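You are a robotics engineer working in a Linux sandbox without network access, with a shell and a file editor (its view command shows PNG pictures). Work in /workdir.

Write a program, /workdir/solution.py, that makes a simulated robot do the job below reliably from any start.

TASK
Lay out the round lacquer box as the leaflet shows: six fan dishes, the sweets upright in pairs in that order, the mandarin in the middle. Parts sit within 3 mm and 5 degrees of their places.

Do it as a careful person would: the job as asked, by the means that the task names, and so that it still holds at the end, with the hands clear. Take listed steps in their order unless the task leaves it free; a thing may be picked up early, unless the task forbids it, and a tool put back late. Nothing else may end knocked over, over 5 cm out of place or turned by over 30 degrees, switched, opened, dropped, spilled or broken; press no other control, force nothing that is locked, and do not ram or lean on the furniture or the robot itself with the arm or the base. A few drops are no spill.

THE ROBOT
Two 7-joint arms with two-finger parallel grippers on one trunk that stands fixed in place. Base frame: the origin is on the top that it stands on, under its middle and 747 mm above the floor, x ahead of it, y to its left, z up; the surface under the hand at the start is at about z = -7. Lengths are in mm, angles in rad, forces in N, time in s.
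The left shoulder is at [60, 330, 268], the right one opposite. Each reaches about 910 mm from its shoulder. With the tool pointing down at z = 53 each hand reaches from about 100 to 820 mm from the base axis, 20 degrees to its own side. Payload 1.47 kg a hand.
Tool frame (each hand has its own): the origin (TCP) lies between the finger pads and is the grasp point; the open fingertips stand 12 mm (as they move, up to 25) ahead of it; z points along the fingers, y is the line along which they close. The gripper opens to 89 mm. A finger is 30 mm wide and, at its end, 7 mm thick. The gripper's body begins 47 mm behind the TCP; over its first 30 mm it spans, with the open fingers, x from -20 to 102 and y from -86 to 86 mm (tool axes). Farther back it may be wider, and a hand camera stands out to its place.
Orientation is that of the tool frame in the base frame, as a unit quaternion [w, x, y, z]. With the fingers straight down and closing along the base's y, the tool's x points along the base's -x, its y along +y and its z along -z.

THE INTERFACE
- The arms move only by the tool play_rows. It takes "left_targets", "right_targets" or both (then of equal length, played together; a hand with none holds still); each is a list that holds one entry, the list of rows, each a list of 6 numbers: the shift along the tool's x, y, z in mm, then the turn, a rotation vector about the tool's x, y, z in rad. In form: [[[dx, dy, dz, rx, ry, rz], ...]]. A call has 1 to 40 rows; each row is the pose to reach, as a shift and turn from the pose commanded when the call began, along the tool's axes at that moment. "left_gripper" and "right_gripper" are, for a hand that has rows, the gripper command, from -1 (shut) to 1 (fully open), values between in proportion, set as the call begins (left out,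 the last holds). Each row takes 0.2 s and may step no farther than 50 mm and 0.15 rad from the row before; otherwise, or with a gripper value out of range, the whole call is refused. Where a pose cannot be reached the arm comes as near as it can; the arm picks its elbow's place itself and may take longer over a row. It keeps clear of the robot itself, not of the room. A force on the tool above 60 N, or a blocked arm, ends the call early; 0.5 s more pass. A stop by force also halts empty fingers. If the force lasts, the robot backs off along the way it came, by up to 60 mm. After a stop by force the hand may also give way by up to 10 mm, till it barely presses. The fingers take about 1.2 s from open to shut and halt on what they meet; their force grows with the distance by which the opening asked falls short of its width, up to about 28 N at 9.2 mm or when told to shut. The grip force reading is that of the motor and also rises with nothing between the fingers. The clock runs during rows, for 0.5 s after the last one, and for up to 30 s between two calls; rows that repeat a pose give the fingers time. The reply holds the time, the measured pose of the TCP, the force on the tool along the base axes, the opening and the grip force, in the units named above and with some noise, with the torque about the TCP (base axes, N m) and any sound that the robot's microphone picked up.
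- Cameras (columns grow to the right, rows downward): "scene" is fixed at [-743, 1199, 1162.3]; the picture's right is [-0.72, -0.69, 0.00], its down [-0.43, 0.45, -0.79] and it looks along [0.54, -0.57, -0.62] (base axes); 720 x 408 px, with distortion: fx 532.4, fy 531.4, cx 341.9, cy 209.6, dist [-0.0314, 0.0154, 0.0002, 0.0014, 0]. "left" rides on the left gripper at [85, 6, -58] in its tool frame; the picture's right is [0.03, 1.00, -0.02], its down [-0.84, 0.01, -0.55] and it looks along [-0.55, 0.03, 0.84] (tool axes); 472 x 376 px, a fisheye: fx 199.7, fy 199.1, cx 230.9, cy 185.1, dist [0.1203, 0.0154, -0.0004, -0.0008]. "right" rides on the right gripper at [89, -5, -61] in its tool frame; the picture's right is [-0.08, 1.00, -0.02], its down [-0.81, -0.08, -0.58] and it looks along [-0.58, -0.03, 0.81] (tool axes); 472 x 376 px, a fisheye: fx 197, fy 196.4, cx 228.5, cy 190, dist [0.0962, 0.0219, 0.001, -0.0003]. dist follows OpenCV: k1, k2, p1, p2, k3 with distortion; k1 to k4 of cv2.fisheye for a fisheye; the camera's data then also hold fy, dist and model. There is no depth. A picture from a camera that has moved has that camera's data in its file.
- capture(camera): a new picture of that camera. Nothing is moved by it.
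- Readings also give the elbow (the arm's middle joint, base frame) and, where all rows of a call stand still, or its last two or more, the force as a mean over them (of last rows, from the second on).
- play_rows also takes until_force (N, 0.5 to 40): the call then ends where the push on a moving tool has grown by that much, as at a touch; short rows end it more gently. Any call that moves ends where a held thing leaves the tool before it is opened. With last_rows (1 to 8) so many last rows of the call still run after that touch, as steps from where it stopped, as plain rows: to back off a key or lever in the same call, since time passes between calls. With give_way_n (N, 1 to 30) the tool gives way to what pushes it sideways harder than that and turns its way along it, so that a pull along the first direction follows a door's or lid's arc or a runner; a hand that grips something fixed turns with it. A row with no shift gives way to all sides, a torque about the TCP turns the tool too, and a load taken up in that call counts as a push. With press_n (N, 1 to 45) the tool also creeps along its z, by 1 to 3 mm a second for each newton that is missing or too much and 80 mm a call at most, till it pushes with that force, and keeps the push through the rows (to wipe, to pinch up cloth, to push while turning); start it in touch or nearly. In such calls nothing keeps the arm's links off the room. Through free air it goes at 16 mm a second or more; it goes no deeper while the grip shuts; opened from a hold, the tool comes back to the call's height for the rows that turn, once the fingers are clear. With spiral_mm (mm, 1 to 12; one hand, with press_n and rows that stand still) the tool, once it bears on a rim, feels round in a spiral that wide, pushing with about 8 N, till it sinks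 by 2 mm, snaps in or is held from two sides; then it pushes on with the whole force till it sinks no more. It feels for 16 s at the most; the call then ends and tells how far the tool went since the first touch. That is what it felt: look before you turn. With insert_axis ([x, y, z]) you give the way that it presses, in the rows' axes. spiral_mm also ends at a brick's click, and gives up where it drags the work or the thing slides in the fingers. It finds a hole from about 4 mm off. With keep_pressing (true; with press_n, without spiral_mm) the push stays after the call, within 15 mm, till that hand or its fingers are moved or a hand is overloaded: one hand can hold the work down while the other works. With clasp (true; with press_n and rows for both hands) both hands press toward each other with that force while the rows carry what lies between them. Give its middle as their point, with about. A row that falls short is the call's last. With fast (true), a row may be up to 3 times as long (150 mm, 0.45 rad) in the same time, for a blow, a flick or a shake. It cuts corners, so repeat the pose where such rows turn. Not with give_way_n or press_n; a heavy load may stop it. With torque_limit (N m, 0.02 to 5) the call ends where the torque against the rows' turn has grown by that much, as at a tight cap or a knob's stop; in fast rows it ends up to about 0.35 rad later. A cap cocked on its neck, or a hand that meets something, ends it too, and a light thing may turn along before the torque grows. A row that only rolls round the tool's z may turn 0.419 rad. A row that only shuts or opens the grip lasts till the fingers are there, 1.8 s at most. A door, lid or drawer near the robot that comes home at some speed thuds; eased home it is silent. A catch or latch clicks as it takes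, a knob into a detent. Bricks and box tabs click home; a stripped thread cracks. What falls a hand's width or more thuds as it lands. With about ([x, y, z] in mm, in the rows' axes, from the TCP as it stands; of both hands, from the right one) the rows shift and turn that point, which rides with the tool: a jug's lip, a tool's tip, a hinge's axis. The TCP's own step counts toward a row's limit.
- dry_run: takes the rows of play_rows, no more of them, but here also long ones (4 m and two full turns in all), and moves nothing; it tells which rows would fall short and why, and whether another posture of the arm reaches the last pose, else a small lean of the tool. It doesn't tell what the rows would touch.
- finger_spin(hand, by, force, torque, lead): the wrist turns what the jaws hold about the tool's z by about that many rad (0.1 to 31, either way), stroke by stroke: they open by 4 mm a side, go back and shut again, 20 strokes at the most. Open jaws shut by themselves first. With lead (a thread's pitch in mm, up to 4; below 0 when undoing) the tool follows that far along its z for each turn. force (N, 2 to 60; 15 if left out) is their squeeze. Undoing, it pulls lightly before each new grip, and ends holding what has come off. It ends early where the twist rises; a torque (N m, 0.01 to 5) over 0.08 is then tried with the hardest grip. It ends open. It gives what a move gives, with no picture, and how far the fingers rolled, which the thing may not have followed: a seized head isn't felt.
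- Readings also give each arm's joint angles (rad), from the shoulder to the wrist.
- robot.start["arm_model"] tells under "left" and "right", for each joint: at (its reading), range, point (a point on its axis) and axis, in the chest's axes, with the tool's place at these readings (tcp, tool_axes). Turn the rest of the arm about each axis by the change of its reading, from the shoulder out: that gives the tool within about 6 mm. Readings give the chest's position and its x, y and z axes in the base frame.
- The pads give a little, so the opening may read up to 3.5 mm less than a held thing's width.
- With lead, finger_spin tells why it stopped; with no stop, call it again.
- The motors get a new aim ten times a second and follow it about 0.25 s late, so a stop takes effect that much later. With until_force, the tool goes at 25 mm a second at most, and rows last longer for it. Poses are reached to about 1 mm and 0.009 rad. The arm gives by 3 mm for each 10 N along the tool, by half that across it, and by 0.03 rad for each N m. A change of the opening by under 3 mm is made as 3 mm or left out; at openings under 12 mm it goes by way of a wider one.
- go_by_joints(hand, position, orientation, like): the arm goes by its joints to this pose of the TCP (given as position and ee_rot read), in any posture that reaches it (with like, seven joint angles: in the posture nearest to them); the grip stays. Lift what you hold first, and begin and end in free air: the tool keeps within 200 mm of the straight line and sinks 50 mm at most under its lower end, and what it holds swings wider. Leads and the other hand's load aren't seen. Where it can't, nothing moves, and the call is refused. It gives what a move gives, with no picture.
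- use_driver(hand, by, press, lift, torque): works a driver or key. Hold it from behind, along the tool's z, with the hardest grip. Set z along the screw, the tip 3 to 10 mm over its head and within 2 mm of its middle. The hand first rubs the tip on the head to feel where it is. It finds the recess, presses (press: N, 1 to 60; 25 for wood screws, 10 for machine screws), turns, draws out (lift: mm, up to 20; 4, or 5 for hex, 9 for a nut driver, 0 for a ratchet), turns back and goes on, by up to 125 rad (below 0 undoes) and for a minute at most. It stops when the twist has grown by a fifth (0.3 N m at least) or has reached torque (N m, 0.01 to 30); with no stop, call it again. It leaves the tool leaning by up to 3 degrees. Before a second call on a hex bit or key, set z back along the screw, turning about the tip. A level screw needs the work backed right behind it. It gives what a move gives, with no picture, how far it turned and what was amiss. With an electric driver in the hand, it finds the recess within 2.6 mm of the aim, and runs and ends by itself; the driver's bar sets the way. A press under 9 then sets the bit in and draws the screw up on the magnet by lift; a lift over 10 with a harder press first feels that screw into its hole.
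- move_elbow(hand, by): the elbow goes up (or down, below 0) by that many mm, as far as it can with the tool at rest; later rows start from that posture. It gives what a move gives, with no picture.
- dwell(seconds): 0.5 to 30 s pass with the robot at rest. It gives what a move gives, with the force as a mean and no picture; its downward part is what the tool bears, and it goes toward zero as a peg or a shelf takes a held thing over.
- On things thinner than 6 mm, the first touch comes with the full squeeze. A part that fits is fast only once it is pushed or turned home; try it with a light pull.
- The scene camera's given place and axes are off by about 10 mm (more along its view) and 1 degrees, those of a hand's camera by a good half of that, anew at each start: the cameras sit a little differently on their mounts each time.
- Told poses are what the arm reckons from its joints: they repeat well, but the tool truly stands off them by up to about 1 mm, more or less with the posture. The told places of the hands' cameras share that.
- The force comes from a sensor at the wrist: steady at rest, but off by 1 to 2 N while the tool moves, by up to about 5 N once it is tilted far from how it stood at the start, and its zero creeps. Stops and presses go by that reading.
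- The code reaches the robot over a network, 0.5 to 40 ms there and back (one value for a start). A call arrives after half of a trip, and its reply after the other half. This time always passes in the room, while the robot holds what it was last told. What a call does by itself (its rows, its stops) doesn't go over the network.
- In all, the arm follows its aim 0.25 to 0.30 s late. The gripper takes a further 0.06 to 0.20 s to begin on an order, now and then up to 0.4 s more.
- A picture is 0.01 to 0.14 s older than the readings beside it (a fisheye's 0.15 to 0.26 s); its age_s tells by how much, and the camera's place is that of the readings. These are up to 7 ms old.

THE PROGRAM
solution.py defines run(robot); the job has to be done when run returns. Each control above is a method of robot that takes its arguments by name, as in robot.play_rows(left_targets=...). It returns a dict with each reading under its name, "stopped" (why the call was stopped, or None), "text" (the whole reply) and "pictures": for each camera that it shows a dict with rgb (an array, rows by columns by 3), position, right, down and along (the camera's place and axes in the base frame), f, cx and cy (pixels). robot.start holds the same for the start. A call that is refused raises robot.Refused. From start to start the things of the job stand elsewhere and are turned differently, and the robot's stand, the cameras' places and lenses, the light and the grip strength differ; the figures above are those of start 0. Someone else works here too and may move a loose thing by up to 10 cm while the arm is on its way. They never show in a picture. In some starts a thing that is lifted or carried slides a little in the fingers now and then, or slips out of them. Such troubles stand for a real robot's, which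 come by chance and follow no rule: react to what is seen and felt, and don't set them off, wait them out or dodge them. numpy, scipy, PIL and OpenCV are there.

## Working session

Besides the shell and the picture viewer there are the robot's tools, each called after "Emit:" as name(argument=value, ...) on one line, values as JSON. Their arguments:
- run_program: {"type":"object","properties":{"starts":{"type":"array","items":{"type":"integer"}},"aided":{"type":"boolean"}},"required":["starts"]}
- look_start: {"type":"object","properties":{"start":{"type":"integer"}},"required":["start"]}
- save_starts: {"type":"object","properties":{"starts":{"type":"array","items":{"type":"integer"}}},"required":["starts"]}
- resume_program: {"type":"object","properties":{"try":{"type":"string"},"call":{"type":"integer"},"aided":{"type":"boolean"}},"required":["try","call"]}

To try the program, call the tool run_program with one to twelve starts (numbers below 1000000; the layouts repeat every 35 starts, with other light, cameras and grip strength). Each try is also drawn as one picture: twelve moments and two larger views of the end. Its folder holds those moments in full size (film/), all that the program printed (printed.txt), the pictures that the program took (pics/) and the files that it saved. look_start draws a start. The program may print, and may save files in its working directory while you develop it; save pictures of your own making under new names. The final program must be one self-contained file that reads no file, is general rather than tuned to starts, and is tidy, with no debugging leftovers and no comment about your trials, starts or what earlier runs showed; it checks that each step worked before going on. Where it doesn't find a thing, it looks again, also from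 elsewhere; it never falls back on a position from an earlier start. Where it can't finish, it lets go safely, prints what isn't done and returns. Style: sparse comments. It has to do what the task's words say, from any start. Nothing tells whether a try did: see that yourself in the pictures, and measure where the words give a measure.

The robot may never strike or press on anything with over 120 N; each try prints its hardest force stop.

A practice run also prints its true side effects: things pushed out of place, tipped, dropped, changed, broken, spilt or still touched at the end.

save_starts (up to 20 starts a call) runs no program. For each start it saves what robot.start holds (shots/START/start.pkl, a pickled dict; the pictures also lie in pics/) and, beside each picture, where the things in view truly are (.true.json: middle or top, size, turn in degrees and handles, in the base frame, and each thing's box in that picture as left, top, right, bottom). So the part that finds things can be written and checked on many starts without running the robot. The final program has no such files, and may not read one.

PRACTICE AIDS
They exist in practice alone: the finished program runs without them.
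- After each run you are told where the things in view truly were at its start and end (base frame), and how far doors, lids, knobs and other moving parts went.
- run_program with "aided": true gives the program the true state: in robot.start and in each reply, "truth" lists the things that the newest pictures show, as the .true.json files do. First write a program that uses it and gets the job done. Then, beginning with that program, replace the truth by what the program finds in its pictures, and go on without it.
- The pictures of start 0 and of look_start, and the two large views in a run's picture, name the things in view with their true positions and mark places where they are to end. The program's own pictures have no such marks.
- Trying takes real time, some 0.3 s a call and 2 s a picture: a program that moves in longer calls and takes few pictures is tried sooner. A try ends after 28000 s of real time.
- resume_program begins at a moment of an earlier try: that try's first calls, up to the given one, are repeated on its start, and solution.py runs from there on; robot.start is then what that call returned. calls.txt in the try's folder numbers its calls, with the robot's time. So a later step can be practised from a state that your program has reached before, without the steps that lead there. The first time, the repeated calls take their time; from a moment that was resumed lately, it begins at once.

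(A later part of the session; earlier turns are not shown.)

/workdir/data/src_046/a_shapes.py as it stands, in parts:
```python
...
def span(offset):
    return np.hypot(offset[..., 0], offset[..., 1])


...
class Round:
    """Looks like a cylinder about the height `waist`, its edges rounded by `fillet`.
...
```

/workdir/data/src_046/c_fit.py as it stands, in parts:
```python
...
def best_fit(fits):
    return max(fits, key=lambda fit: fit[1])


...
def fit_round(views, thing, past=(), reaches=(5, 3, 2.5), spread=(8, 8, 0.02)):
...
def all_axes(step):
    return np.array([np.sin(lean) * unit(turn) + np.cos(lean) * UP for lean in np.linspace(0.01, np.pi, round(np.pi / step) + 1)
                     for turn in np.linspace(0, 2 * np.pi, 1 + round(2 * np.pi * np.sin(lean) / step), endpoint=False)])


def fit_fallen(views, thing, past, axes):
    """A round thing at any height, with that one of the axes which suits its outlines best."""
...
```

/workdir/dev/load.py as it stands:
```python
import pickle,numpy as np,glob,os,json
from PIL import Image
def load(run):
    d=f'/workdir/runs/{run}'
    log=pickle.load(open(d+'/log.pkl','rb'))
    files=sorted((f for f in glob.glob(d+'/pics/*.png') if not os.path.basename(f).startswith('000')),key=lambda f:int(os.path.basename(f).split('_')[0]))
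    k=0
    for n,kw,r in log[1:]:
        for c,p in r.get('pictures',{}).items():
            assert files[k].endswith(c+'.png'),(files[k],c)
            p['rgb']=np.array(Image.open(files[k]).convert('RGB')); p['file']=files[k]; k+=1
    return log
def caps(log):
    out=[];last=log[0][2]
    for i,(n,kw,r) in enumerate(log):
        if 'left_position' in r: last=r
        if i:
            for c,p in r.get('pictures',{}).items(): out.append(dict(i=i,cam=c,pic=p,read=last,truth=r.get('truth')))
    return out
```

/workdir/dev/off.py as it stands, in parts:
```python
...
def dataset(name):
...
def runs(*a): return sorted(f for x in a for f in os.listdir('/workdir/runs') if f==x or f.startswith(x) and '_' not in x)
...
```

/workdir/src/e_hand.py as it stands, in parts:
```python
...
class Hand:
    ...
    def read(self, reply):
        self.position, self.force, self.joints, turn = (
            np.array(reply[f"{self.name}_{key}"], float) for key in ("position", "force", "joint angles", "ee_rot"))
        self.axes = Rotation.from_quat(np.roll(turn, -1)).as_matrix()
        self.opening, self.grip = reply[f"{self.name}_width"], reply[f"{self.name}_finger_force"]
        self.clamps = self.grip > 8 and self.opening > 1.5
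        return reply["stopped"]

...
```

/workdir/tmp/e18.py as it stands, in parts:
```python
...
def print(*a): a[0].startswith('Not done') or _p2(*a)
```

```bash
cd /workdir && sed -n 331,560p src/h_job.py
```

```text
    def set_down(self, move):
        """Lower the part and let it go. False if it may have slipped out before that."""
        hand, thing, grasp, place = move.hand, move.thing, move.grasp, move.target.place
        if not place:
            self.seat(move, [], 24 if thing.tipped else 10)
        elif thing.kind == "dish":
            self.seat(move, [[0, 1.3], [0, -1.3], [1.2, 0], [-1.2, 0]], 3.5)
        else:
            self.seat(move, [[-0.9, -0.9 * place[1]], [0.9, -0.9 * place[1]]], 4.5)
        if thing.kind in SWEETS:
            hand.move(at_height(hand.pose, hand.position[2] - hand.table + 1.3), 2.0)
        was_held = hand.feels_load()
        if place and thing.kind in SWEETS:
            self.release_in_dish(grasp, thing.scale)
        else:
            hand.settle_at(grasp.loose + 1)
        self.holding, left = None, grasp.held(thing, hand.pose[:3], hand.yaw(hand.pose))
        thing.at, thing.yaw, thing.place = np.r_[left.at[:2], move.target.at[2]], left.yaw, place
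        self.withdraw()
        return was_held

    def withdraw(self):
        hand, pose = self.hand, self.hand.pose
        hand.move(raised(pose, 14), 4.0)
        hand.follow([raised(pose, HOVER)])

    def transfer(self, move):
        thing = move.thing
        if self.take(move):
            origin, was_astray = thing.at, self.scene.astray(thing)
            was_held = self.set_down(self.carry(self.holding))
            if not was_astray and not self.measure(thing, self.hand.pose, self.hand.opening):
                self.lose(thing, origin, thing.at)
                raise Trouble(f"the {thing.kind} has not arrived")
            if was_astray and not was_held:
                self.lose(thing, origin, thing.at)
            elif was_astray or not was_held:
                self.lose(thing, thing.at, origin)

    def push(self, move):
        hand, sweet, was = move.hand, move.thing, move.thing.at
        self.close_in(sweet, move.pick, move.opening)
        target = self.scene.target(sweet.place) if sweet.place else move.target
        start, end, rest = self.planner.push_poses(hand, sweet, move.grasp, target, hand.yaw(move.pick))
        if span(sweet.at - was) < 3 and rest < span(sweet.at - target.at) - 0.2:
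            self.reach_down(move, start, move.opening)
            if hand.move(end, 1.2):
                hand.move(end, 1.2)
            hand.move(raised(hand.between(end, start, 1.5 / span(end - start))[0], 12), 4.0)
            hand.follow([raised(end, HOVER)])
            sweet.at = move.grasp.held(sweet, end[:3], hand.yaw(end)).at
            if sweet.tipped:
                self.lose(sweet, sweet.at)
            else:
                self.close_in(sweet, move.pick, move.opening)

    def turn_box(self, move):
        """Turn the box on the spot by one of its dishes, and ease that dish back to the middle of its play."""
        scene, hand, dish, turn = self.scene, move.hand, move.thing, move.target.yaw - move.thing.yaw
        if not self.take(move):
            return
        grasp, self.holding, self.box_lost = self.holding.grasp, None, True
        try:
            for pose in self.planner.arc(hand, dish, grasp, turn)[1:]:
                stopped = hand.move(pose, 15.0)
                scene.move_box(replace(scene.box, yaw=scene.box.yaw + wrapped(hand.yaw(hand.pose) + grasp.turn - dish.yaw)))
                if stopped or not hand.clamps:
                    raise Trouble("the box does not turn with its dish")
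            self.follow_box([hand.look()], [dish])
            hand.move(at_height(grasp.poses(hand, dish.at, dish.yaw - grasp.turn), hand.pose[2]), 2.0)
        finally:
            hand.settle_at(grasp.loose + 1)
        self.withdraw()
        self.find_box()
        self.close_in(dish, self.hand.pose, FULLY_OPEN)

    def miss(self, key):
        """How far the part at a place is off, in mm; a dish's turn counts 3 mm to 5 degrees."""
        thing, target = self.scene.placed(key), self.scene.target(key)
        turn = np.degrees(abs(wrapped(thing.yaw - target.yaw))) if thing.kind == "dish" else 0
        return max(span(thing.at - target.at), 0.6 * turn)

    def let_go(self):
        """Put whatever may be held back where it came from, or else down, and draw the hand up."""
        hand, move, self.holding = self.hand, self.holding, None
        if move:
            places = move.thing.at, hand.pose[:3]
            self.lose(move.thing, *(places if hand.feels_load() else places[::-1]))
            if hand.clamps or move.thing.kind != "dish":
                with suppress(*self.troubles):
                    if span(hand.pose - move.pick) > 3:
                        hand.follow(self.planner.carry_route(hand, move.thing, move.grasp, hand.pose, move.pick), 30.0)
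                hand.lower(at_height(hand.pose, move.pick[2]), 1.5)
            hand.settle_at(max(move.grasp.loose, hand.opening + 3))
        above = hand.to_polar(at_height(hand.pose, max(hand.pose[2], 90)))
        for outward in (0, 15, 40, 80, -40):
            if not hand.move(hand.from_polar(above + [outward, 0, 0, 0, 0]), 15.0):
                break

    def wrong(self, kind, slack):
        """The places that need work. Each correction of a part makes the next one less worth while."""
        tolerance = max(slack, 2.2 if kind == "dish" else 1.6 if kind == "mandarin" else 1.2)
        return [key for key in PLACES[kind] if not self.scene.placed(key)
                or self.miss(key) > tolerance + 0.35 * self.scene.placed(key).corrections]

    def needed_turn(self, kind, keys):
        """Places right beside an arm's column are turned away from it.

        Before the mandarin the box goes back the way it came, as the dishes creep in their play while it turns.
        """
        scene, planner = self.scene, self.planner
        if scene.placed(()):
            return 0.0
        if kind == "mandarin":
            back = np.clip(scene.first_yaw - scene.box.yaw, -2.6, 2.6)
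            return back if abs(back) > 0.2 else 0.0
        if planner.cramp(scene.target(keys[0]).at) < planner.cramp_limit:
            return 0.0
        return planner.handy_turn(keys[:1] + [key for key in sum(PLACES.values(), []) if not scene.placed(key)])

    def make(self, moves):
        """Make the best of some moves; one that fails is less likely to be chosen again."""
        move = self.choose(moves)
        try:
            (self.transfer if not move.is_push else self.turn_box if move.thing.kind == "dish" else self.push)(move)
        except self.troubles:
            self.planner.failed.append((move.hand, move.end_near(move.hand.pose), 3.0))
            raise
        return move

    def rescue(self, thing):
        moves = self.planner.rescues(thing)
        if moves:
            move = self.make(moves)
            self.planner.failed.append((move.hand, move.pick, 1.5))
        else:
            self.lose(thing, thing.at)

    def advance(self, kind, keys, attempt):
        """One move towards having parts of this kind at these places."""
        scene, planner = self.scene, self.planner
        askew = next((scene.placed(key) for key in keys if scene.placed(key)), None)
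        if not askew and not scene.loose(kind):
            return self.search(kind, attempt)
        keys = [askew.place] if askew else [key for key in keys if planner.cramp(scene.target(key).at) < planner.cramp_limit] or keys
        turn, targets = self.needed_turn(kind, keys), [scene.target(key) for key in keys]
        moves = turn and (planner.box_turns(turn) or planner.box_turns(turn / 2))
        if askew and not moves:
            askew.corrections += 1
            moves = kind in SWEETS and planner.pushes(askew, targets[0])
            if not moves and kind in SWEETS and self.miss(askew.place) < 2.7:
                return self.measure(askew, self.hand.pose, self.hand.opening)
        return self.make(moves or planner.plan([askew] if askew else scene.loose(kind), targets))

    def step(self, kind, slack, attempt):
        """See to whatever has been lost, has fallen or has been knocked aside, or else go on with this kind."""
        scene, kinds = self.scene, list(PLACES)
        self.hints = {lost: places for lost, places in self.hints.items() if scene.unseen([lost])}
        strays = [thing for thing in scene.things if scene.astray(thing)]
        knocked = [earlier for earlier in kinds[:kinds.index(kind)] if self.wrong(earlier, KNOCKED)]
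        if self.box_lost:
            self.find_box(attempt)
        elif self.hints:
            self.search(next(iter(self.hints)), attempt)
        elif strays:
            self.rescue(max(strays, key=lambda thing: thing.at[2]))
        elif knocked:
            self.advance(knocked[0], self.wrong(knocked[0], KNOCKED), attempt)
        else:
            self.advance(kind, self.wrong(kind, slack), attempt)

    def succeeds(self, action, *arguments):
        try:
            action(*arguments)
            return True
        except self.troubles as trouble:
            print(f"Trying again: {trouble}")
            self.let_go()
            return False

    def fill(self, kind, slack=0.0):
        """Work until all places of this kind hold their part."""
        for attempt in range(30 + 3 * len(PLACES[kind])):
            if self.wrong(kind, slack):
                self.succeeds(self.step, kind, slack, attempt)
        if not all(map(self.scene.placed, PLACES[kind])):
            raise Trouble(f"a {kind} could not be placed")

    def review(self):
        """Look closely at every part in the box. True if all are in their places."""
        scene = self.scene
        self.succeeds(self.find_box)
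        for thing in sorted(scene.things, key=lambda thing: bearing(thing.at - scene.box.at)):
            thing.corrections = 0
            if thing.kind != "dish" and not self.box_lost:
                self.succeeds(self.close_in, thing, self.hand.pose, FULLY_OPEN)
        return not self.box_lost and not any(self.wrong(kind, FINAL_SLACK) for kind in PLACES)

    def lay_out(self):
        for hand in self.hands:
            hand.follow([at_height(hand.pose, HIGH), hand.rest])
        if not any(self.succeeds(self.prepare, attempt) for attempt in range(5)):
            raise Trouble("the set was not found")
        for kind in PLACES:
            self.fill(kind)
        for _ in range(3):
            if self.review():
                break
            for kind in PLACES:
                self.fill(kind, FINAL_SLACK)


def run(robot):
    job = Job(robot)
    try:
        job.lay_out()
    except job.troubles as trouble:
        print(f"Giving up: {trouble}")
    with suppress(*job.troubles):
        job.let_go()
        job.go(job.hand.rest)
    for kind, keys in PLACES.items():
        wrong = [key for key in keys if not job.scene.placed(key) or job.miss(key) > 3]
        if wrong:
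            print(f"Not done: {kind}, {len(wrong)} of {len(keys)} not in place")
```

```bash
cd /workdir && cat dev/off.py && cat dev/rec.py && cat tmp/n1.py && cat tmp/ed.py && cat tmp/pp.py && cat nt
```

```text
# offline harness: loads src modules and builds Views from logs
import sys,glob,pickle,types; sys.path.insert(0,'/workdir/dev')
from load import *
from PIL import Image
for _f in sorted(glob.glob('/workdir/src/*.py')): exec(compile(open(_f).read(),_f,'exec'),globals())
np.set_printoptions(precision=2,suppress=True,linewidth=190)
def fakehand(start,name):
    q=start[name+'_ee_rot']; R=Rotation.from_quat([*q[1:],q[0]]).as_matrix(); p,A=camera_place(start['pictures'][name])
    return types.SimpleNamespace(name=name,mount=(R.T@(p-start[name+'_position']),R.T@A),mount_error=np.zeros(6),opening=88.7,base=np.array([60,330 if name=='left' else -330,0.]),wood=np.zeros(2),table=-5.0)
def views(run,cal=None):
    L=load(run); H={n:fakehand(L[0][2],n) for n in('left','right')}; V=[]
    if cal:
        for n in H: H[n].mount_error=np.array(cal.get(n,np.zeros(6)))
    for c in caps(L):
        if c['cam']=='scene': continue
        h=H[c['cam']]; h.opening=c['read'][c['cam']+'_width']; v=View(c['pic'],h); v.truth=c['truth']; v.i=c['i']; v.read=c['read']; V.append(v)
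    return L,H,V
def tile(ims,path='/workdir/tmp/b.png',cols=4,scale=1):
    ims=[np.ascontiguousarray(np.clip(i if i.ndim==3 else np.dstack([i]*3),0,255).astype(np.uint8)) for i in ims]
    if scale!=1: ims=[cv2.resize(i,None,fx=scale,fy=scale,interpolation=cv2.INTER_AREA if scale<1 else cv2.INTER_CUBIC) for i in ims]
    Hh=max(i.shape[0] for i in ims);W=max(i.shape[1] for i in ims)
    ims=[np.pad(i,((0,Hh-i.shape[0]),(0,W-i.shape[1]),(0,0))) for i in ims]
    while len(ims)%cols: ims.append(ims[0]*0)
    Image.fromarray(np.vstack([np.hstack(ims[i:i+cols]) for i in range(0,len(ims),cols)])).save(path)
def cal011(s):
    c=pickle.load(open('/workdir/tmp/cal.pkl','rb')); return {n:c[s,n][:6] for n in('left','right') if (s,n) in c}
def setup011(s):
    c=pickle.load(open('/workdir/tmp/cal2.pkl','rb')); L,H,V=views(f'011_start{s}',{n:c[s,n][:6] for n in('left','right') if (s,n) in c})
    x=c.get((s,'left'),c[s,'right']); B=Box(x[6:9],x[9],x[10])
    for n in H: H[n].wood=wood_chroma([v for v in V if v.hand.name==n],B)
    S=[v for n in H for v in [w for w in V if w.hand.name==n][:3]]
    return L,H,V,S,B
def truths(V,key):
    out=[]
    for v in V:
        for t in v.truth or []:
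            if any(k in t['name'] for k in key) and 'centre' in t and not any(o['name']==t['name'] and np.hypot(*(np.array(o['centre'])-t['centre'])[:2])<5 for o in out): out.append(t)
    return out
def dish_truth(t):
    s=t['size'][0]/106.4; yaw=np.radians(t['yaw']+90); return Thing('dish',np.r_[t['centre'][:2],t['foot_top_z'][0]]+(DISH_MIDDLE-79.3)*s*unit(yaw),yaw)
def obj(d):
    if d is None: return None
    d=dict(d); return globals()[d.pop('cls')](**d)
class LView(View):
    @cached_property
    def rgb(s): return s.raw.astype(np.float32)
def dataset(name):
    D=pickle.load(open(f'/workdir/data/{name}.pkl' if os.path.exists(f'/workdir/data/{name}.pkl') else f'/workdir/runs/{name}/data.pkl','rb')); L=load(name); H={n:types.SimpleNamespace(**h) for n,h in D['hands'].items()}; V=[]
    for v in D['views']:
        h=H[v['hand']]; h.opening=v['opening']; r=L[v['i']][2]; w=LView(r['pictures'][h.name],h); w.raw=r['pictures'][h.name]['rgb']; del w.rgb; w.truth=r.get('truth'); w.i=v['i']; V.append(w)
    for k in('hand','track','box','detect','guess','confirm'):
        for e in D.setdefault(k,[]):
            e['n']=e['v'][0]+1; e['v']=[V[i] for i in e['v']]
            for f in('was','now','box'):
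                if f in e: e[f]=obj(e[f])
            for f in('past','things','held'):
                if f in e: e[f]=[obj(x) for x in e[f]]
        D[k]=[types.SimpleNamespace(**e) for e in D[k]]
    D['views']=V; D['log']=L; D['hands']=H
    return types.SimpleNamespace(**D)
def overlay(v,pts,crop=None,zoom=3,colors=((0,255,0),(255,0,255),(0,200,255)),mask=True):
    im=v.rgb*(0.6+0.4*v.unhidden[...,None]) if mask else v.rgb
    im=cv2.resize(im,None,fx=zoom,fy=zoom,interpolation=cv2.INTER_CUBIC); P=[]
    for p,c in zip(pts,colors):
        q=(v.pixels(p)+0.5)*zoom-0.5; P.append(q)
        for x,y in q: cv2.circle(im,(int(round(x)),int(round(y))),1,c,-1)
    if crop:
        c=(P[0].min(0)+P[0].max(0))/2; w,h=crop if isinstance(crop,tuple) else (crop,crop)
        im=cv2.getRectSubPix(np.clip(im,0,255).astype(np.uint8),(w,h),(float(c[0]),float(c[1])))
    return im
def sil(t,v): return t.at+silhouette(t,v)[0] if t.kind!='dish' else t.at+t.scale*turned(RIM_POINTS,t.yaw)
def runs(*a): return sorted(f for x in a for f in os.listdir('/workdir/runs') if f==x or f.startswith(x) and '_' not in x)
def drop(V):
    for v in V:
        for k in('rgb','unhidden','chroma','plain_chroma'): v.__dict__.pop(k,None)


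# ---- development recorder (not part of the final program) ----
import pickle as _pickle, traceback as _tb, time as _time
np.set_printoptions(precision=1, suppress=True, linewidth=200)
_NOTES = []
class _Rec:
    def __init__(s, robot):
        s._r = robot; s.start = robot.start; s.Refused = robot.Refused; s.log = [('start', {}, robot.start)]; s.pics = 0; s.real = 0
    def __getattr__(s, name):
        f = getattr(s._r, name)
        def call(**k):
            t = _time.time()
            try: r = f(**k)
            except s._r.Refused as e:
                s.log.append((name, k, {'refused': str(e)})); raise
            s.real += _time.time() - t
            s.pics += len(r.get('pictures', {})); s.log.append((name, k, r)); return r
        return call
def _note(*a): _NOTES.append(f'{len(_REC.log)-1}/p{_REC.pics} ' + ' '.join(f'{x:.2f}' if isinstance(x, float) else str(x) for x in a))
def _true(kind, at, hand, now=False):
    T = next((r['truth'] for n, k, r in _REC.log[::-1] if (now or n == 'capture') and r.get('truth')), [])
    T = [t for t in T if kind.split()[0] in t['name'] and 'centre' in t]
    if not T: return None
    t = min(T, key=lambda t: span(np.array(t['centre']) - at)); p = np.r_[t['centre'][:2], t['foot_top_z'][0] - hand.table]; y = np.radians(t['yaw'])
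    if kind == 'dish': y += np.pi / 2; p = p + 2.85 * t['size'][0] / 106.4 * unit(y)
    return p, y, t['tilt']
def _err(th, hand):
    kind = getattr(th, 'kind', 'lacquer'); t = _true(kind, th.at, hand)
    if t is None or kind != 'lacquer' and span(t[0] - th.at) > 25: return ''
    y = f' {np.degrees(wrapped(th.yaw - t[1], SIXTH if kind == "lacquer" else 2 * np.pi)):.1f}deg' if kind in ('dish', 'lacquer') else ''
    return f'E{th.at - t[0]}{y}' + (f' TILT{t[2]}' if t[2] else '')
def _wrap(owner, name, after):
    f = owner[name] if isinstance(owner, dict) else getattr(owner, name)
    def g(*a, **k):
        r = f(*a, **k); after(r, *a, **k); return r
    owner.__setitem__(name, g) if isinstance(owner, dict) else setattr(owner, name, g)
_S = {}
_wrap(globals(), 'fit_outline', lambda r, *a, **k: _S.update(share=float(r[1])))
_wrap(globals(), 'fit_dish', lambda r, *a, **k: _S.update(col='', fit=r[0]))
_wrap(globals(), 'fit_round', lambda r, *a, **k: _S.update(fit=replace(r[0])))
_wrap(globals(), 'colour_misfit', lambda r, *a, **k: _S.update(col=float(r)))
_wrap(globals(), 'fit_mount', lambda r, v, *a, **k: _note('mount', v[0].hand.name, r[0][:3], np.degrees(r[0][3:]), _err(r[1], v[0].hand), f's{r[1].scale:.4f}', float(r[2]), 'table', float(v[0].hand.table)))
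_wrap(Scene, 'track', lambda r, s, v, t: _note(' track', t.kind[:5], bool(r), _S['share'], _S['col'], _S['con'], _err(t, v[0].hand)))
_wrap(Scene, 'track_box', lambda r, s, v, *a: _note(' box', bool(r), _S['share'], _err(s.box, v[0].hand)))
_wrap(Scene, 'detect', lambda r, s, v, kinds, *a: _note('detect', kinds[0], a, 'unseen', ''.join(k[0] for k in s.unseen(PLACES)), [f'{t.kind[0]}{t.belief:.2f}{_err(t, v[0].hand) or t.at}' for t in s.things if t.place is None and t.kind in kinds]))
def _inh(r, s, m):
    h = m.hand; yaw = h.yaw(h.pose); x = m.grasp.held(m.thing, h.position - h.table * UP, yaw); tr = _true(m.thing.kind, x.at, h, True)
    _note(' held', tr and span(tr[0] - x.at) < 20 and (turned(tr[0] - x.at, -yaw), tr[2]))
_wrap(Job, 'carry', _inh)
_wrap(Hand, 'lower', lambda r, h, *a: _note(' lower', float(r), h.force, _REC.log[-1][2]['stopped'] and _REC.log[-1][2]['stopped'][:30]))
_wrap(Hand, 'move', lambda r, h, *a, **k: r and not k and _note(' STOP', r, h.force))
_wrap(Hand, 'out_of_reach', lambda r, h, p: r is not None and _note(' dry', r, _REC.log[-1][2]['text'][:150]))
_wrap(Hand, 'settle_at', lambda r, h, o: _note(' grip', float(o), h.opening, _REC.log[-1][2][h.name + '_finger_force']))
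_wrap(Hand, 'pinch', lambda r, h, o: _note(' PINCH', float(o - r), [x[2][h.name + '_finger_force'] for x in _REC.log[-6:]]))
_wrap(globals(), 'bare_side', lambda r, *a: _note(' bare', r[0], float(r[1])))
_wrap(Hand, 'straighten', lambda r, h: _note(' straighten', h.joints))
_wrap(Job, 'choose', lambda m, *a: _note(f'TURN {m.target.yaw - m.thing.yaw:.2f}' if m.is_push and m.thing.kind == 'dish' else 'PUSH' if m.is_push else 'ROLL' if m.rolled else 'PLAN', getattr(m.thing, 'kind', 'BOX')[:5], m.hand.name, float(m.cost), m.pick, getattr(m.target, 'place', ''), m.put, m.grasp.offset, float(m.opening)))
def _rel(s, t, at=None): g = s.scene.target(t.place); return turned((t.at if at is None else at) - g.at, -g.yaw)[:2]
_wrap(Job, 'measure', lambda r, s, t, *a: t.place is not None and _note(' MISS', t.kind[:5], t.place, bool(r), _rel(s, t), _err(t, s.hand)))
_wrap(globals(), 'contrast', lambda r, *a, **k: _S.update(con=float(r)))
_D = dict(hand=[], track=[], box=[], detect=[], views=[], guess=[], confirm=[])
def _d(t): return None if t is None else dict(vars(t), cls=type(t).__name__, at=t.at.copy())
def _before(owner, n, fn):
    f = getattr(owner, n)
    def g(*a, **k):
        e = fn(*a, **k); r = f(*a, **k); e and e(r); return r
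    setattr(owner, n, g)
def _tr(s, V, t, *a):
    _S.update(col='', con='')
    e = dict(v=[v.k for v in V], was=_d(t), past=[_d(b) for b in s.bodies(t.at, t, 130)], true=_true(t.kind, t.at, V[0].hand), white=s.white, box=_d(s.box), id=id(t)); _D['track'].append(e)
    return lambda r: e.update(now=_d(t), ok=r)
def _bx(s, V, held=()):
    e = dict(v=[v.k for v in V], was=_d(s.box), things=[_d(b) for b in s.parts(s.box.at)], held=[_d(h) for h in held], true=_true('lacquer', s.box.at, V[0].hand)); _D['box'].append(e)
    return lambda r: e.update(now=_d(s.box), ok=r)
_before(Scene, 'track', _tr); _before(Scene, 'track_box', _bx)
_before(Scene, 'detect', lambda s, V, kind, around, reach: _D['detect'].append(dict(v=[v.k for v in V], kind=kind, around=around, reach=reach, box=_d(s.box), things=[_d(t) for t in s.things], white=s.white, past=[_d(s.tray)])))
def _tt(kind, at):
    T = next((r['truth'] for n, k, r in _REC.log[::-1] if n == 'capture' and any(kind.split()[0] in t['name'] and 'centre' in t and span(np.array(t['centre']) - at) < 25 for t in r.get('truth') or []) and r is not None), []) if 0 else [t for n, k, r in _REC.log[-20:] if n == 'capture' for t in r.get('truth') or []]
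    T = sorted((t for t in T if kind.split()[0] in t['name'] and 'centre' in t and span(np.array(t['centre']) - at) < 25), key=lambda t: span(np.array(t['centre']) - at))
    return T[0] if T else None
def _scn(s, V): return dict(v=[v.k for v in V], box=_d(s.box), things=[_d(t) for t in s.things], white=s.white, past=[_d(s.tray)])
def _cf(s, V, g, eye):
    e = dict(_scn(s, V), was=_d(g), eye=eye, true=_tt(g.kind, g.at)); _D['confirm'].append(e); n = len(s.things)
    def done(r):
        t, sh = _S['lie']; T = e['true']; e['ok'] = len(s.things) > n; t = s.things[-1] if e['ok'] else t
        _note('CONFIRM', g.kind[:5], e['ok'], t.at, t.place, f'lean{np.degrees(np.arccos(t.up[2])):.0f} s{sh:.2f}', _S.get('col'), 'true', T and (T['tilt'], np.array(T['centre']) - t.middle - V[0].hand.table * UP))
    return done
_before(Scene, 'confirm', _cf)
_wrap(globals(), 'lie_of_round', lambda r, *a: _S.update(lie=r)); _wrap(globals(), 'lie_of_dish', lambda r, *a: _S.update(lie=r))
_before(Scene, 'guesses', lambda s, V, kind, around, reach: _D['guess'].append(dict(_scn(s, V), kind=kind, around=around, reach=reach)) or (lambda r: _note('GUESS', kind[:5], around, [f'{g.at}{g.belief:.2f}' for g in r[:4]])))
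def _lk(r, h): r.k = len(_D['views']); _D['views'].append(dict(i=len(_REC.log) - 1, hand=h.name, opening=r.opening))
_wrap(Hand, 'look', _lk)
_JOB = []
_wrap(Job, '__init__', lambda r, s, robot: _JOB.insert(0, s))
def _score():
    J = _JOB[0]; S = J.scene; b = _true('lacquer', S.box.at, J.hand); out = []
    B = b and Box(b[0], S.box.yaw + wrapped(b[1] - S.box.yaw, SIXTH), S.box.scale)
    for kind, keys in PLACES.items():
        out.append(kind[0])
        for key in keys:
            t = B and _true(kind, B.place(key).at, J.hand); e = t and span(t[0] - B.place(key).at)
            out.append((f'{J.miss(key):.1f}' if S.placed(key) else '-') + (f'/{e:.1f}' + (f'T{t[2]}' if t[2] else '') if t and e < 25 else ''))
    return ' '.join(out)
_print = print
def print(*a):
    _note('PRINT', *a); _S['n'] = _S.get('n', 0) + 1
    if _S['n'] < 7 or not a[0].startswith('Trying'): _print(a[0].replace('Trying again: ', '')[-700:])
_run = run
def run(robot):
    global _REC
    _REC = rec = _Rec(robot); t = _time.time(); _NOTES.clear(); _S.clear(); [v.clear() for v in _D.values()]
    try: _run(rec)
    except Exception:
        print(_tb.format_exc()[-900:])
    finally:
        try: _print(_score())
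        except Exception: _print(_tb.format_exc()[-300:])
        _print(f'calls {len(rec.log)} pics {rec.pics} real {_time.time() - t:.0f} s, robot {rec.real:.0f} s')
        if type(robot).__name__ != 'Replay':
            for n, k, r in rec.log[1:]:
                for p in r.get('pictures', {}).values(): p['rgb'] = None
            _D['hands'] = {h.name: {k: getattr(h, k) for k in ('name', 'mount', 'mount_error', 'table', 'wood', 'base', 'side')} for h in _JOB[0].hands}
            _pickle.dump(_D, open('data.pkl', 'wb'))
            _pickle.dump(rec.log, open('log.pkl', 'wb')); open('notes.txt', 'w').write('\n'.join(_NOTES) + '\n')
exec(open('/workdir/dev/off.py').read())
D=dataset('048_start244'); ims=[]
C=[e for e in D.confirm if e.was.kind=='mandarin']
print([(e.n,e.was.at[:2].round().tolist(),e.ok) for e in C])
def crop(v,c,r=42):
    A=leaning(normalised(v.position-c)); g=c+lattice(np.arange(-r,r,.4),np.arange(-r,r,.4),[0])[:,:,0]@A.T; return v.sample(v.rgb,g)
for e in [e for e in C if e.n in (381,496)]+C[-1:]:
    ims+=[crop(v,e.was.middle) for v in e.v]
    ims.append(crop(D.views[377],np.array([310.8,-925.6,25])))
tile(ims,cols=6)
def sub(f,a,b,n=1):
    f='/workdir/src/'+[x for x in __import__('os').listdir('/workdir/src') if x.startswith(f+'_')][0] if len(f)==1 else f
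    s=open(f).read(); assert a in s,(f,a); open(f,'w').write(s.replace(a,b) if n==0 else s.replace(a,b,n))
def cut(f,a,b,new):
    f='/workdir/src/'+[x for x in __import__('os').listdir('/workdir/src') if x.startswith(f+'_')][0] if len(f)==1 else f
    s=open(f).read(); i=s.index(a); j=s.index(b,i+1) if b else len(s); open(f,'w').write(s[:i]+new+s[j:])
import sys,glob,numpy as np,cv2
from PIL import Image
ims=[]
for a in sys.argv[1:]:
    if not a.isdigit(): run=a; continue
    f=[x for x in sorted(glob.glob(f'/workdir/runs/{run}/pics/*.png'),key=lambda f:int(f.split('/')[-1].split('_')[0])) if not x.split('/')[-1].startswith('000')][int(a)-1]; im=np.array(Image.open(f).convert('RGB')); cv2.putText(im,f'{run} p{a}',(3,14),0,0.5,(255,255,0),1); ims.append(im)
c=min(3,len(ims))
while len(ims)%c: ims.append(ims[0]*0)
Image.fromarray(np.vstack([np.hstack(ims[i:i+c]) for i in range(0,len(ims),c)])).save('/workdir/tmp/b.png')
#!/bin/bash
# nt RUN FROM TO : notes between two calls, shortened
awk -F/ -v a=${2:-0} -v b=${3:-99999} '$1+0>=a && $1+0<=b && $1+0>0' runs/$1/notes.txt | sed -E 's/stopped in row ([0-9]+) \((left|right) hand\):?/stop\1/; s/ +/ /g; s/\[ /[/g; s/ \]/]/g' | cut -c1-${W:-170}
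```

```bash
cd /workdir && python tmp/n1.py && grep -h -i -m3 "mandarin" shots/0/pics/*.true.json | head -5 | cut -c1-600; python - <<'E'
import json,glob
for f in sorted(glob.glob('/workdir/shots/*/pics/*.true.json'))[:400]:
    T=json.load(open(f)); T=T if isinstance(T,list) else T.get('things',T)
    for t in T:
        if 'mandarin' in t.get('name',''): print(f[15:40],{k:v for k,v in t.items() if k!='box'})
E
```

```text
[(381, [348.0, -482.0], False), (390, [334.0, -584.0], False), (412, [360.0, -479.0], False), (417, [533.0, -486.0], False), (422, [537.0, -621.0], False), (431, [348.0, -482.0], False), (452, [343.0, -487.0], False), (457, [537.0, -622.0], False), (462, [529.0, -485.0], False), (469, [342.0, -580.0], False), (476, [349.0, -483.0], False), (496, [185.0, -556.0], True), (505, [185.0, -557.0], True), (516, [185.0, -557.0], True), (525, [184.0, -558.0], True), (534, [184.0, -557.0], True), (545, [185.0, -557.0], True), (554, [185.0, -557.0], True), (563, [184.0, -557.0], True), (572, [185.0, -558.0], True), (583, [187.0, -551.0], True), (594, [185.0, -549.0], True), (605, [186.0, -549.0], True), (614, [186.0, -549.0], True), (625, [186.0, -549.0], True)]
```

View /workdir/tmp/b.png

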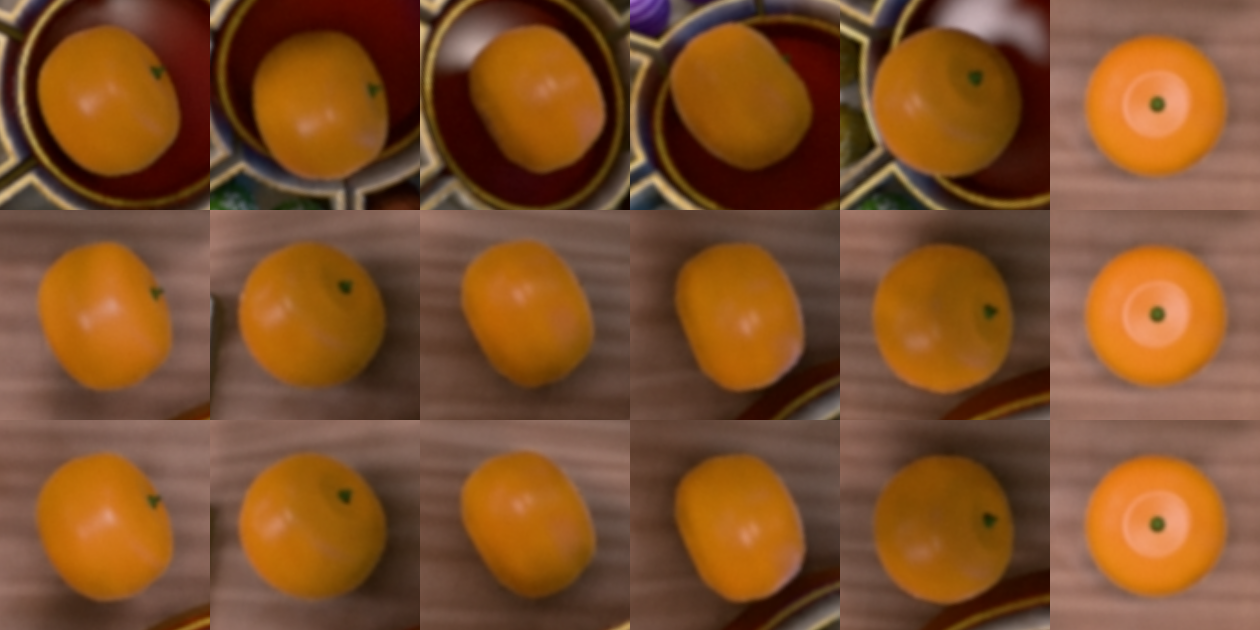

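```bash
cd /workdir && cat > tmp/n2.py <<'E'
exec(open('/workdir/dev/off.py').read())
D=dataset('048_start244')
C=[e for e in D.confirm if e.was.kind=='mandarin' and e.n in (381,496,625)]
print(C[0].box.scale)
for R,H,F in [(26.5,47,23.5),(26.5,44,16),(26.5,44,20),(27.5,44,18),(27.5,46,20),(28,46,20),(28,44,20),(28,44,22),(28,46,22),(27.5,45,20),(28.5,46,21)]:
    MANDARIN=Round(R,H,H/2,F,2*R,17.0,4.0); out=[]
    for e in C:
        guess=e.was; sight=(e.eye-guess.middle)/(e.eye-guess.middle)[2]
        gs=[guess]+[replace(guess,at=guess.at+(h-guess.at[2])*sight,up=UP) for h in range(0,46,5)]
        past=[e.box]+e.things
        t,s=best_fit(fit_fallen(e.v,g,past,all_axes(0.6)) for g in gs)
        for _ in range(3): t,s=fit_fallen(e.v,t,past,all_axes(0.15))
        out.append(f'{s:.2f} up{t.up} low{t.lowest:.1f}')
    print(R,H,F,out)
E
python tmp/n2.py; grep -h -i "mandarin" runs/048_start244/printed.txt | head -3; python - <<'E'
import pickle,glob
n=0
for f in sorted(glob.glob('/workdir/runs/04[68]*/log.pkl')):
    L=pickle.load(open(f,'rb'))
    T=[t for _,_,r in L for t in r.get('truth') or [] if 'mandarin' in t['name']]
    if T: print(f[14:27],len(T),{k:v for k,v in T[0].items() if k!='box'}); n+=1
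    if n>4: break
E
```

```text
1.0537605060056026
26.5 47 23.5 ['0.42 up[ 0.49 -0.84 -0.23] low8.1', '0.55 up[ 0.45 -0.74 -0.5 ] low-0.5', '0.56 up[ 0.45 -0.74 -0.5 ] low-0.9']
26.5 44 16 ['0.51 up[-0.49  0.85  0.22] low6.5', '0.54 up[-0.55  0.75  0.36] low-1.9', '0.54 up[ 0.15 -0.92 -0.37] low-2.5']
26.5 44 20 ['0.51 up[ 0.55 -0.75 -0.37] low7.0', '0.63 up[ 0.42 -0.83 -0.37] low-1.1', '0.63 up[ 0.42 -0.83 -0.37] low-1.5']
27.5 44 18 ['0.55 up[ 0.49 -0.84 -0.23] low5.9', '0.67 up[ 0.42 -0.83 -0.37] low-2.4', '0.65 up[ 0.42 -0.83 -0.37] low-2.6']
27.5 46 20 ['0.55 up[ 0.61 -0.76 -0.23] low5.6', '0.62 up[ 0.55 -0.75 -0.37] low-2.5', '0.60 up[ 0.55 -0.75 -0.37] low-2.9']
28 46 20 ['0.57 up[ 0.61 -0.76 -0.23] low5.6', '0.63 up[ 0.42 -0.83 -0.37] low-3.3', '0.60 up[ 0.55 -0.75 -0.37] low-3.1']
28 44 20 ['0.58 up[ 0.55 -0.75 -0.37] low5.8', '0.74 up[ 0.42 -0.83 -0.37] low-2.4', '0.71 up[ 0.42 -0.83 -0.37] low-2.7']
28 44 22 ['0.58 up[ 0.42 -0.83 -0.37] low6.5', '0.72 up[ 0.42 -0.83 -0.37] low-2.1', '0.71 up[-0.39  0.78  0.49] low-2.0']
28 46 22 ['0.58 up[ 0.61 -0.76 -0.23] low5.7', '0.67 up[ 0.42 -0.83 -0.37] low-2.7', '0.66 up[ 0.42 -0.83 -0.37] low-3.1']
27.5 45 20 ['0.56 up[ 0.61 -0.76 -0.23] low5.7', '0.66 up[ 0.42 -0.83 -0.37] low-2.4', '0.65 up[ 0.55 -0.75 -0.37] low-2.4']
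28.5 46 21 ['0.59 up[-0.55  0.75  0.36] low5.6', '0.67 up[ 0.42 -0.83 -0.37] low-3.3', '0.64 up[ 0.55 -0.75 -0.37] low-3.1']
the mandarin is not where it was
the mandarin has not arrived
Giving up: a mandarin could not be placed
```

```bash
cd /workdir && cat > tmp/n2.py <<'E'
exec(open('/workdir/dev/off.py').read())
D=dataset('048_start244')
C=[e for e in D.confirm if e.was.kind=='mandarin' and e.n in (381,496,625)]
MANDARIN=Round(28,44,22,20,56,17.0,4.0); T=[]
for e in C:
    guess=e.was; sight=(e.eye-guess.middle)/(e.eye-guess.middle)[2]
    gs=[guess]+[replace(guess,at=guess.at+(h-guess.at[2])*sight,up=UP) for h in range(0,46,5)]
    e.p=[e.box]+e.things
    t,s=best_fit(fit_fallen(e.v,g,e.p,all_axes(0.6)) for g in gs)
    for _ in range(3): t,s=fit_fallen(e.v,t,e.p,all_axes(0.15))
    T.append(t)
A=all_axes(0.06); res=[]
for R,H,F in product((26.5,27,27.5,28),(40,41,42,43),(15,17,19,20)):
    MANDARIN=Round(R,H,H/2,F,2*R,17.0,4.0); out=[]; S=0
    for e,t in zip(C,T):
        t=replace(t,at=t.at+(22-H/2)*t.scale*UP)
        t,s=fit_fallen(e.v,t,e.p,A[A@t.up>0.97]); S+=s
        out.append(f'{s:.2f} up{t.up} low{t.lowest:.1f}')
    res.append((S,R,H,F,out))
for r in sorted(res,reverse=True)[:8]: print(r[1:])
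E
python tmp/n2.py
```

```text
(28, 43, 20, ['0.59 up[ 0.57 -0.67 -0.47] low5.9', '0.75 up[ 0.39 -0.85 -0.36] low-2.3', '0.75 up[ 0.46 -0.79 -0.41] low-2.3'])
(27.5, 42, 20, ['0.57 up[ 0.42 -0.78 -0.47] low6.8', '0.75 up[ 0.39 -0.85 -0.36] low-1.7', '0.75 up[ 0.46 -0.79 -0.41] low-1.6'])
(27.5, 42, 19, ['0.57 up[ 0.42 -0.78 -0.47] low6.6', '0.76 up[ 0.44 -0.82 -0.36] low-1.9', '0.75 up[ 0.46 -0.79 -0.41] low-1.9'])
(28, 42, 20, ['0.59 up[ 0.48 -0.71 -0.52] low6.3', '0.73 up[ 0.44 -0.82 -0.36] low-2.1', '0.74 up[ 0.46 -0.79 -0.41] low-2.1'])
(27.5, 41, 19, ['0.58 up[ 0.42 -0.78 -0.47] low6.6', '0.74 up[ 0.44 -0.82 -0.36] low-1.8', '0.74 up[ 0.46 -0.79 -0.41] low-1.8'])
(27.5, 43, 20, ['0.56 up[ 0.44 -0.82 -0.36] low6.6', '0.76 up[ 0.4  -0.82 -0.41] low-1.7', '0.74 up[ 0.46 -0.79 -0.41] low-1.8'])
(28, 43, 19, ['0.59 up[ 0.6  -0.68 -0.41] low5.7', '0.74 up[ 0.44 -0.82 -0.36] low-2.5', '0.73 up[ 0.44 -0.82 -0.36] low-2.6'])
(27, 41, 19, ['0.56 up[ 0.46 -0.79 -0.41] low6.8', '0.75 up[ 0.39 -0.85 -0.36] low-1.3', '0.74 up[ 0.46 -0.79 -0.41] low-1.2'])
```

```bash
cd /workdir && cat > tmp/n3.py <<'E'
exec(open('/workdir/dev/off.py').read())
M=[Round(26.5,47,23.5,23.5,53,17,4),Round(27,44,22,20,53,17,4),Round(26.5,44,22,20,53,17,4),Round(26.5,42,21,19,53,17,4),Round(27,43,21.5,20,53,17,4)]
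R=[]
for name in runs('046','048'):
    try: D=dataset(name)
    except Exception as ex: continue
    E=[e for e in D.track if e.was.kind=='mandarin' and e.ok]
    row=[]
    for m in M:
        MANDARIN=m; F=[fit_round(e.v,e.was,e.past) for e in E]
        row.append(F)
    if len(E)>=3:
        print(name,len(E),' | '.join(f'{F[0][1]:.2f} {F[1][1]:.2f} {F[-1][1]:.2f} d{span(F[0][0].at-F[1][0].at):.1f} e{span(F[-1][0].at-row[0][-1][0].at):.1f}' for F in row))
        R.append([[F[0][1],F[1][1],F[-1][1],span(F[0][0].at-F[1][0].at)] for F in row])
print(np.mean(R,0))
E
python tmp/n3.py | tail -14; grep CONFIRM runs/048_start244/notes.txt | cut -c1-120 | head -14
```

```text
048_start221 4 1.00 1.00 0.92 d1.3 e0.0 | 1.00 1.00 0.92 d1.1 e0.0 | 1.00 1.00 0.90 d1.1 e0.0 | 1.00 1.00 0.90 d1.0 e0.0 | 1.00 1.00 0.92 d1.0 e0.0
048_start225 7 1.00 1.00 1.00 d1.5 e0.0 | 1.00 1.00 1.00 d1.1 e0.0 | 1.00 1.00 1.00 d1.1 e0.0 | 1.00 1.00 1.00 d0.9 e0.1 | 1.00 1.00 1.00 d1.0 e0.1
048_start226 5 1.00 0.89 1.00 d1.6 e0.0 | 1.00 0.89 1.00 d1.1 e0.0 | 1.00 0.89 1.00 d1.0 e0.0 | 1.00 0.88 1.00 d0.6 e0.1 | 1.00 0.89 1.00 d0.8 e0.1
048_start229 21 1.00 0.94 0.94 d1.9 e0.0 | 1.00 0.94 0.94 d1.3 e0.0 | 1.00 0.94 0.94 d1.3 e0.0 | 1.00 0.93 0.93 d0.8 e0.0 | 1.00 0.94 0.93 d1.0 e0.0
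048_start234 9 1.00 1.00 0.97 d0.5 e0.0 | 1.00 1.00 0.97 d0.3 e0.0 | 1.00 1.00 0.97 d0.3 e0.0 | 1.00 1.00 0.97 d0.3 e0.0 | 1.00 1.00 0.97 d0.3 e0.0
048_start237 4 1.00 1.00 1.00 d1.7 e0.0 | 1.00 1.00 1.00 d1.5 e0.0 | 1.00 1.00 1.00 d1.5 e0.0 | 1.00 1.00 1.00 d1.3 e0.1 | 1.00 1.00 1.00 d1.3 e0.0
048_start239 4 1.00 1.00 1.00 d1.5 e0.0 | 1.00 1.00 1.00 d1.3 e0.0 | 1.00 1.00 1.00 d1.3 e0.0 | 1.00 1.00 1.00 d1.4 e0.0 | 1.00 1.00 1.00 d1.3 e0.0
048_start240 6 1.00 1.00 0.88 d3.2 e0.0 | 1.00 1.00 0.88 d3.0 e0.0 | 1.00 1.00 0.88 d3.0 e0.0 | 1.00 1.00 0.88 d2.9 e0.0 | 1.00 1.00 0.88 d2.9 e0.0
048_start244 15 1.00 1.00 0.58 d0.5 e0.0 | 1.00 1.00 0.57 d0.5 e0.0 | 1.00 1.00 0.58 d0.5 e0.0 | 1.00 1.00 0.58 d0.5 e0.1 | 1.00 1.00 0.58 d0.5 e0.0
[[1.   0.99 0.94 1.79]
 [1.   0.99 0.94 1.52]
 [1.   0.99 0.94 1.52]
 [1.   0.99 0.94 1.34]
 [1.   0.99 0.94 1.4 ]]
244/p48 CONFIRM dish True [ 431.3 -225.9    0. ] None lean0 s0.97  true (0, array([  1.7,   3.9, -12.3]))
830/p116 CONFIRM almon False [ 424.4 -406.4    1.7] None lean116 s0.25 2.19 true None
846/p121 CONFIRM almon False [ 272.9 -564.5    2.8] None lean65 s0.42 2.19 true None
865/p126 CONFIRM almon False [ 255.  -449.1   27. ] None lean1 s0.38 2.19 true (0, array([  1. ,  -0.9, -14.5]))
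887/p133 CONFIRM almon False [ 347.9 -580.9   19.5] None lean65 s0.32 2.79 true None
903/p138 CONFIRM almon False [ 392.8 -651.9    5.9] None lean77 s0.28 2.79 true None
919/p143 CONFIRM almon False [ 186.  -646.6    2.1] None lean13 s0.29 2.79 true None
993/p165 CONFIRM almon False [ 413.8 -670.5    8. ] None lean129 s0.31 3.15 true None
1009/p170 CONFIRM almon False [ 401.7 -834.7    2.1] None lean52 s0.38 3.15 true None
1025/p175 CONFIRM almon False [ 144.9 -719.7    0.4] None lean65 s0.35 3.15 true None
1050/p183 CONFIRM almon False [ 333.8 -403.8   11.2] None lean39 s0.46 2.54 true None
1066/p188 CONFIRM almon False [ 399.6 -493.2   12.4] None lean142 s0.39 2.54 true None
1082/p193 CONFIRM almon False [ 430.7 -404.6   12.6] None lean129 s0.43 2.54 true None
1138/p213 CONFIRM almon False [ 428.6 -403.4    3.8] None lean65 s0.35 2.87 true None
```

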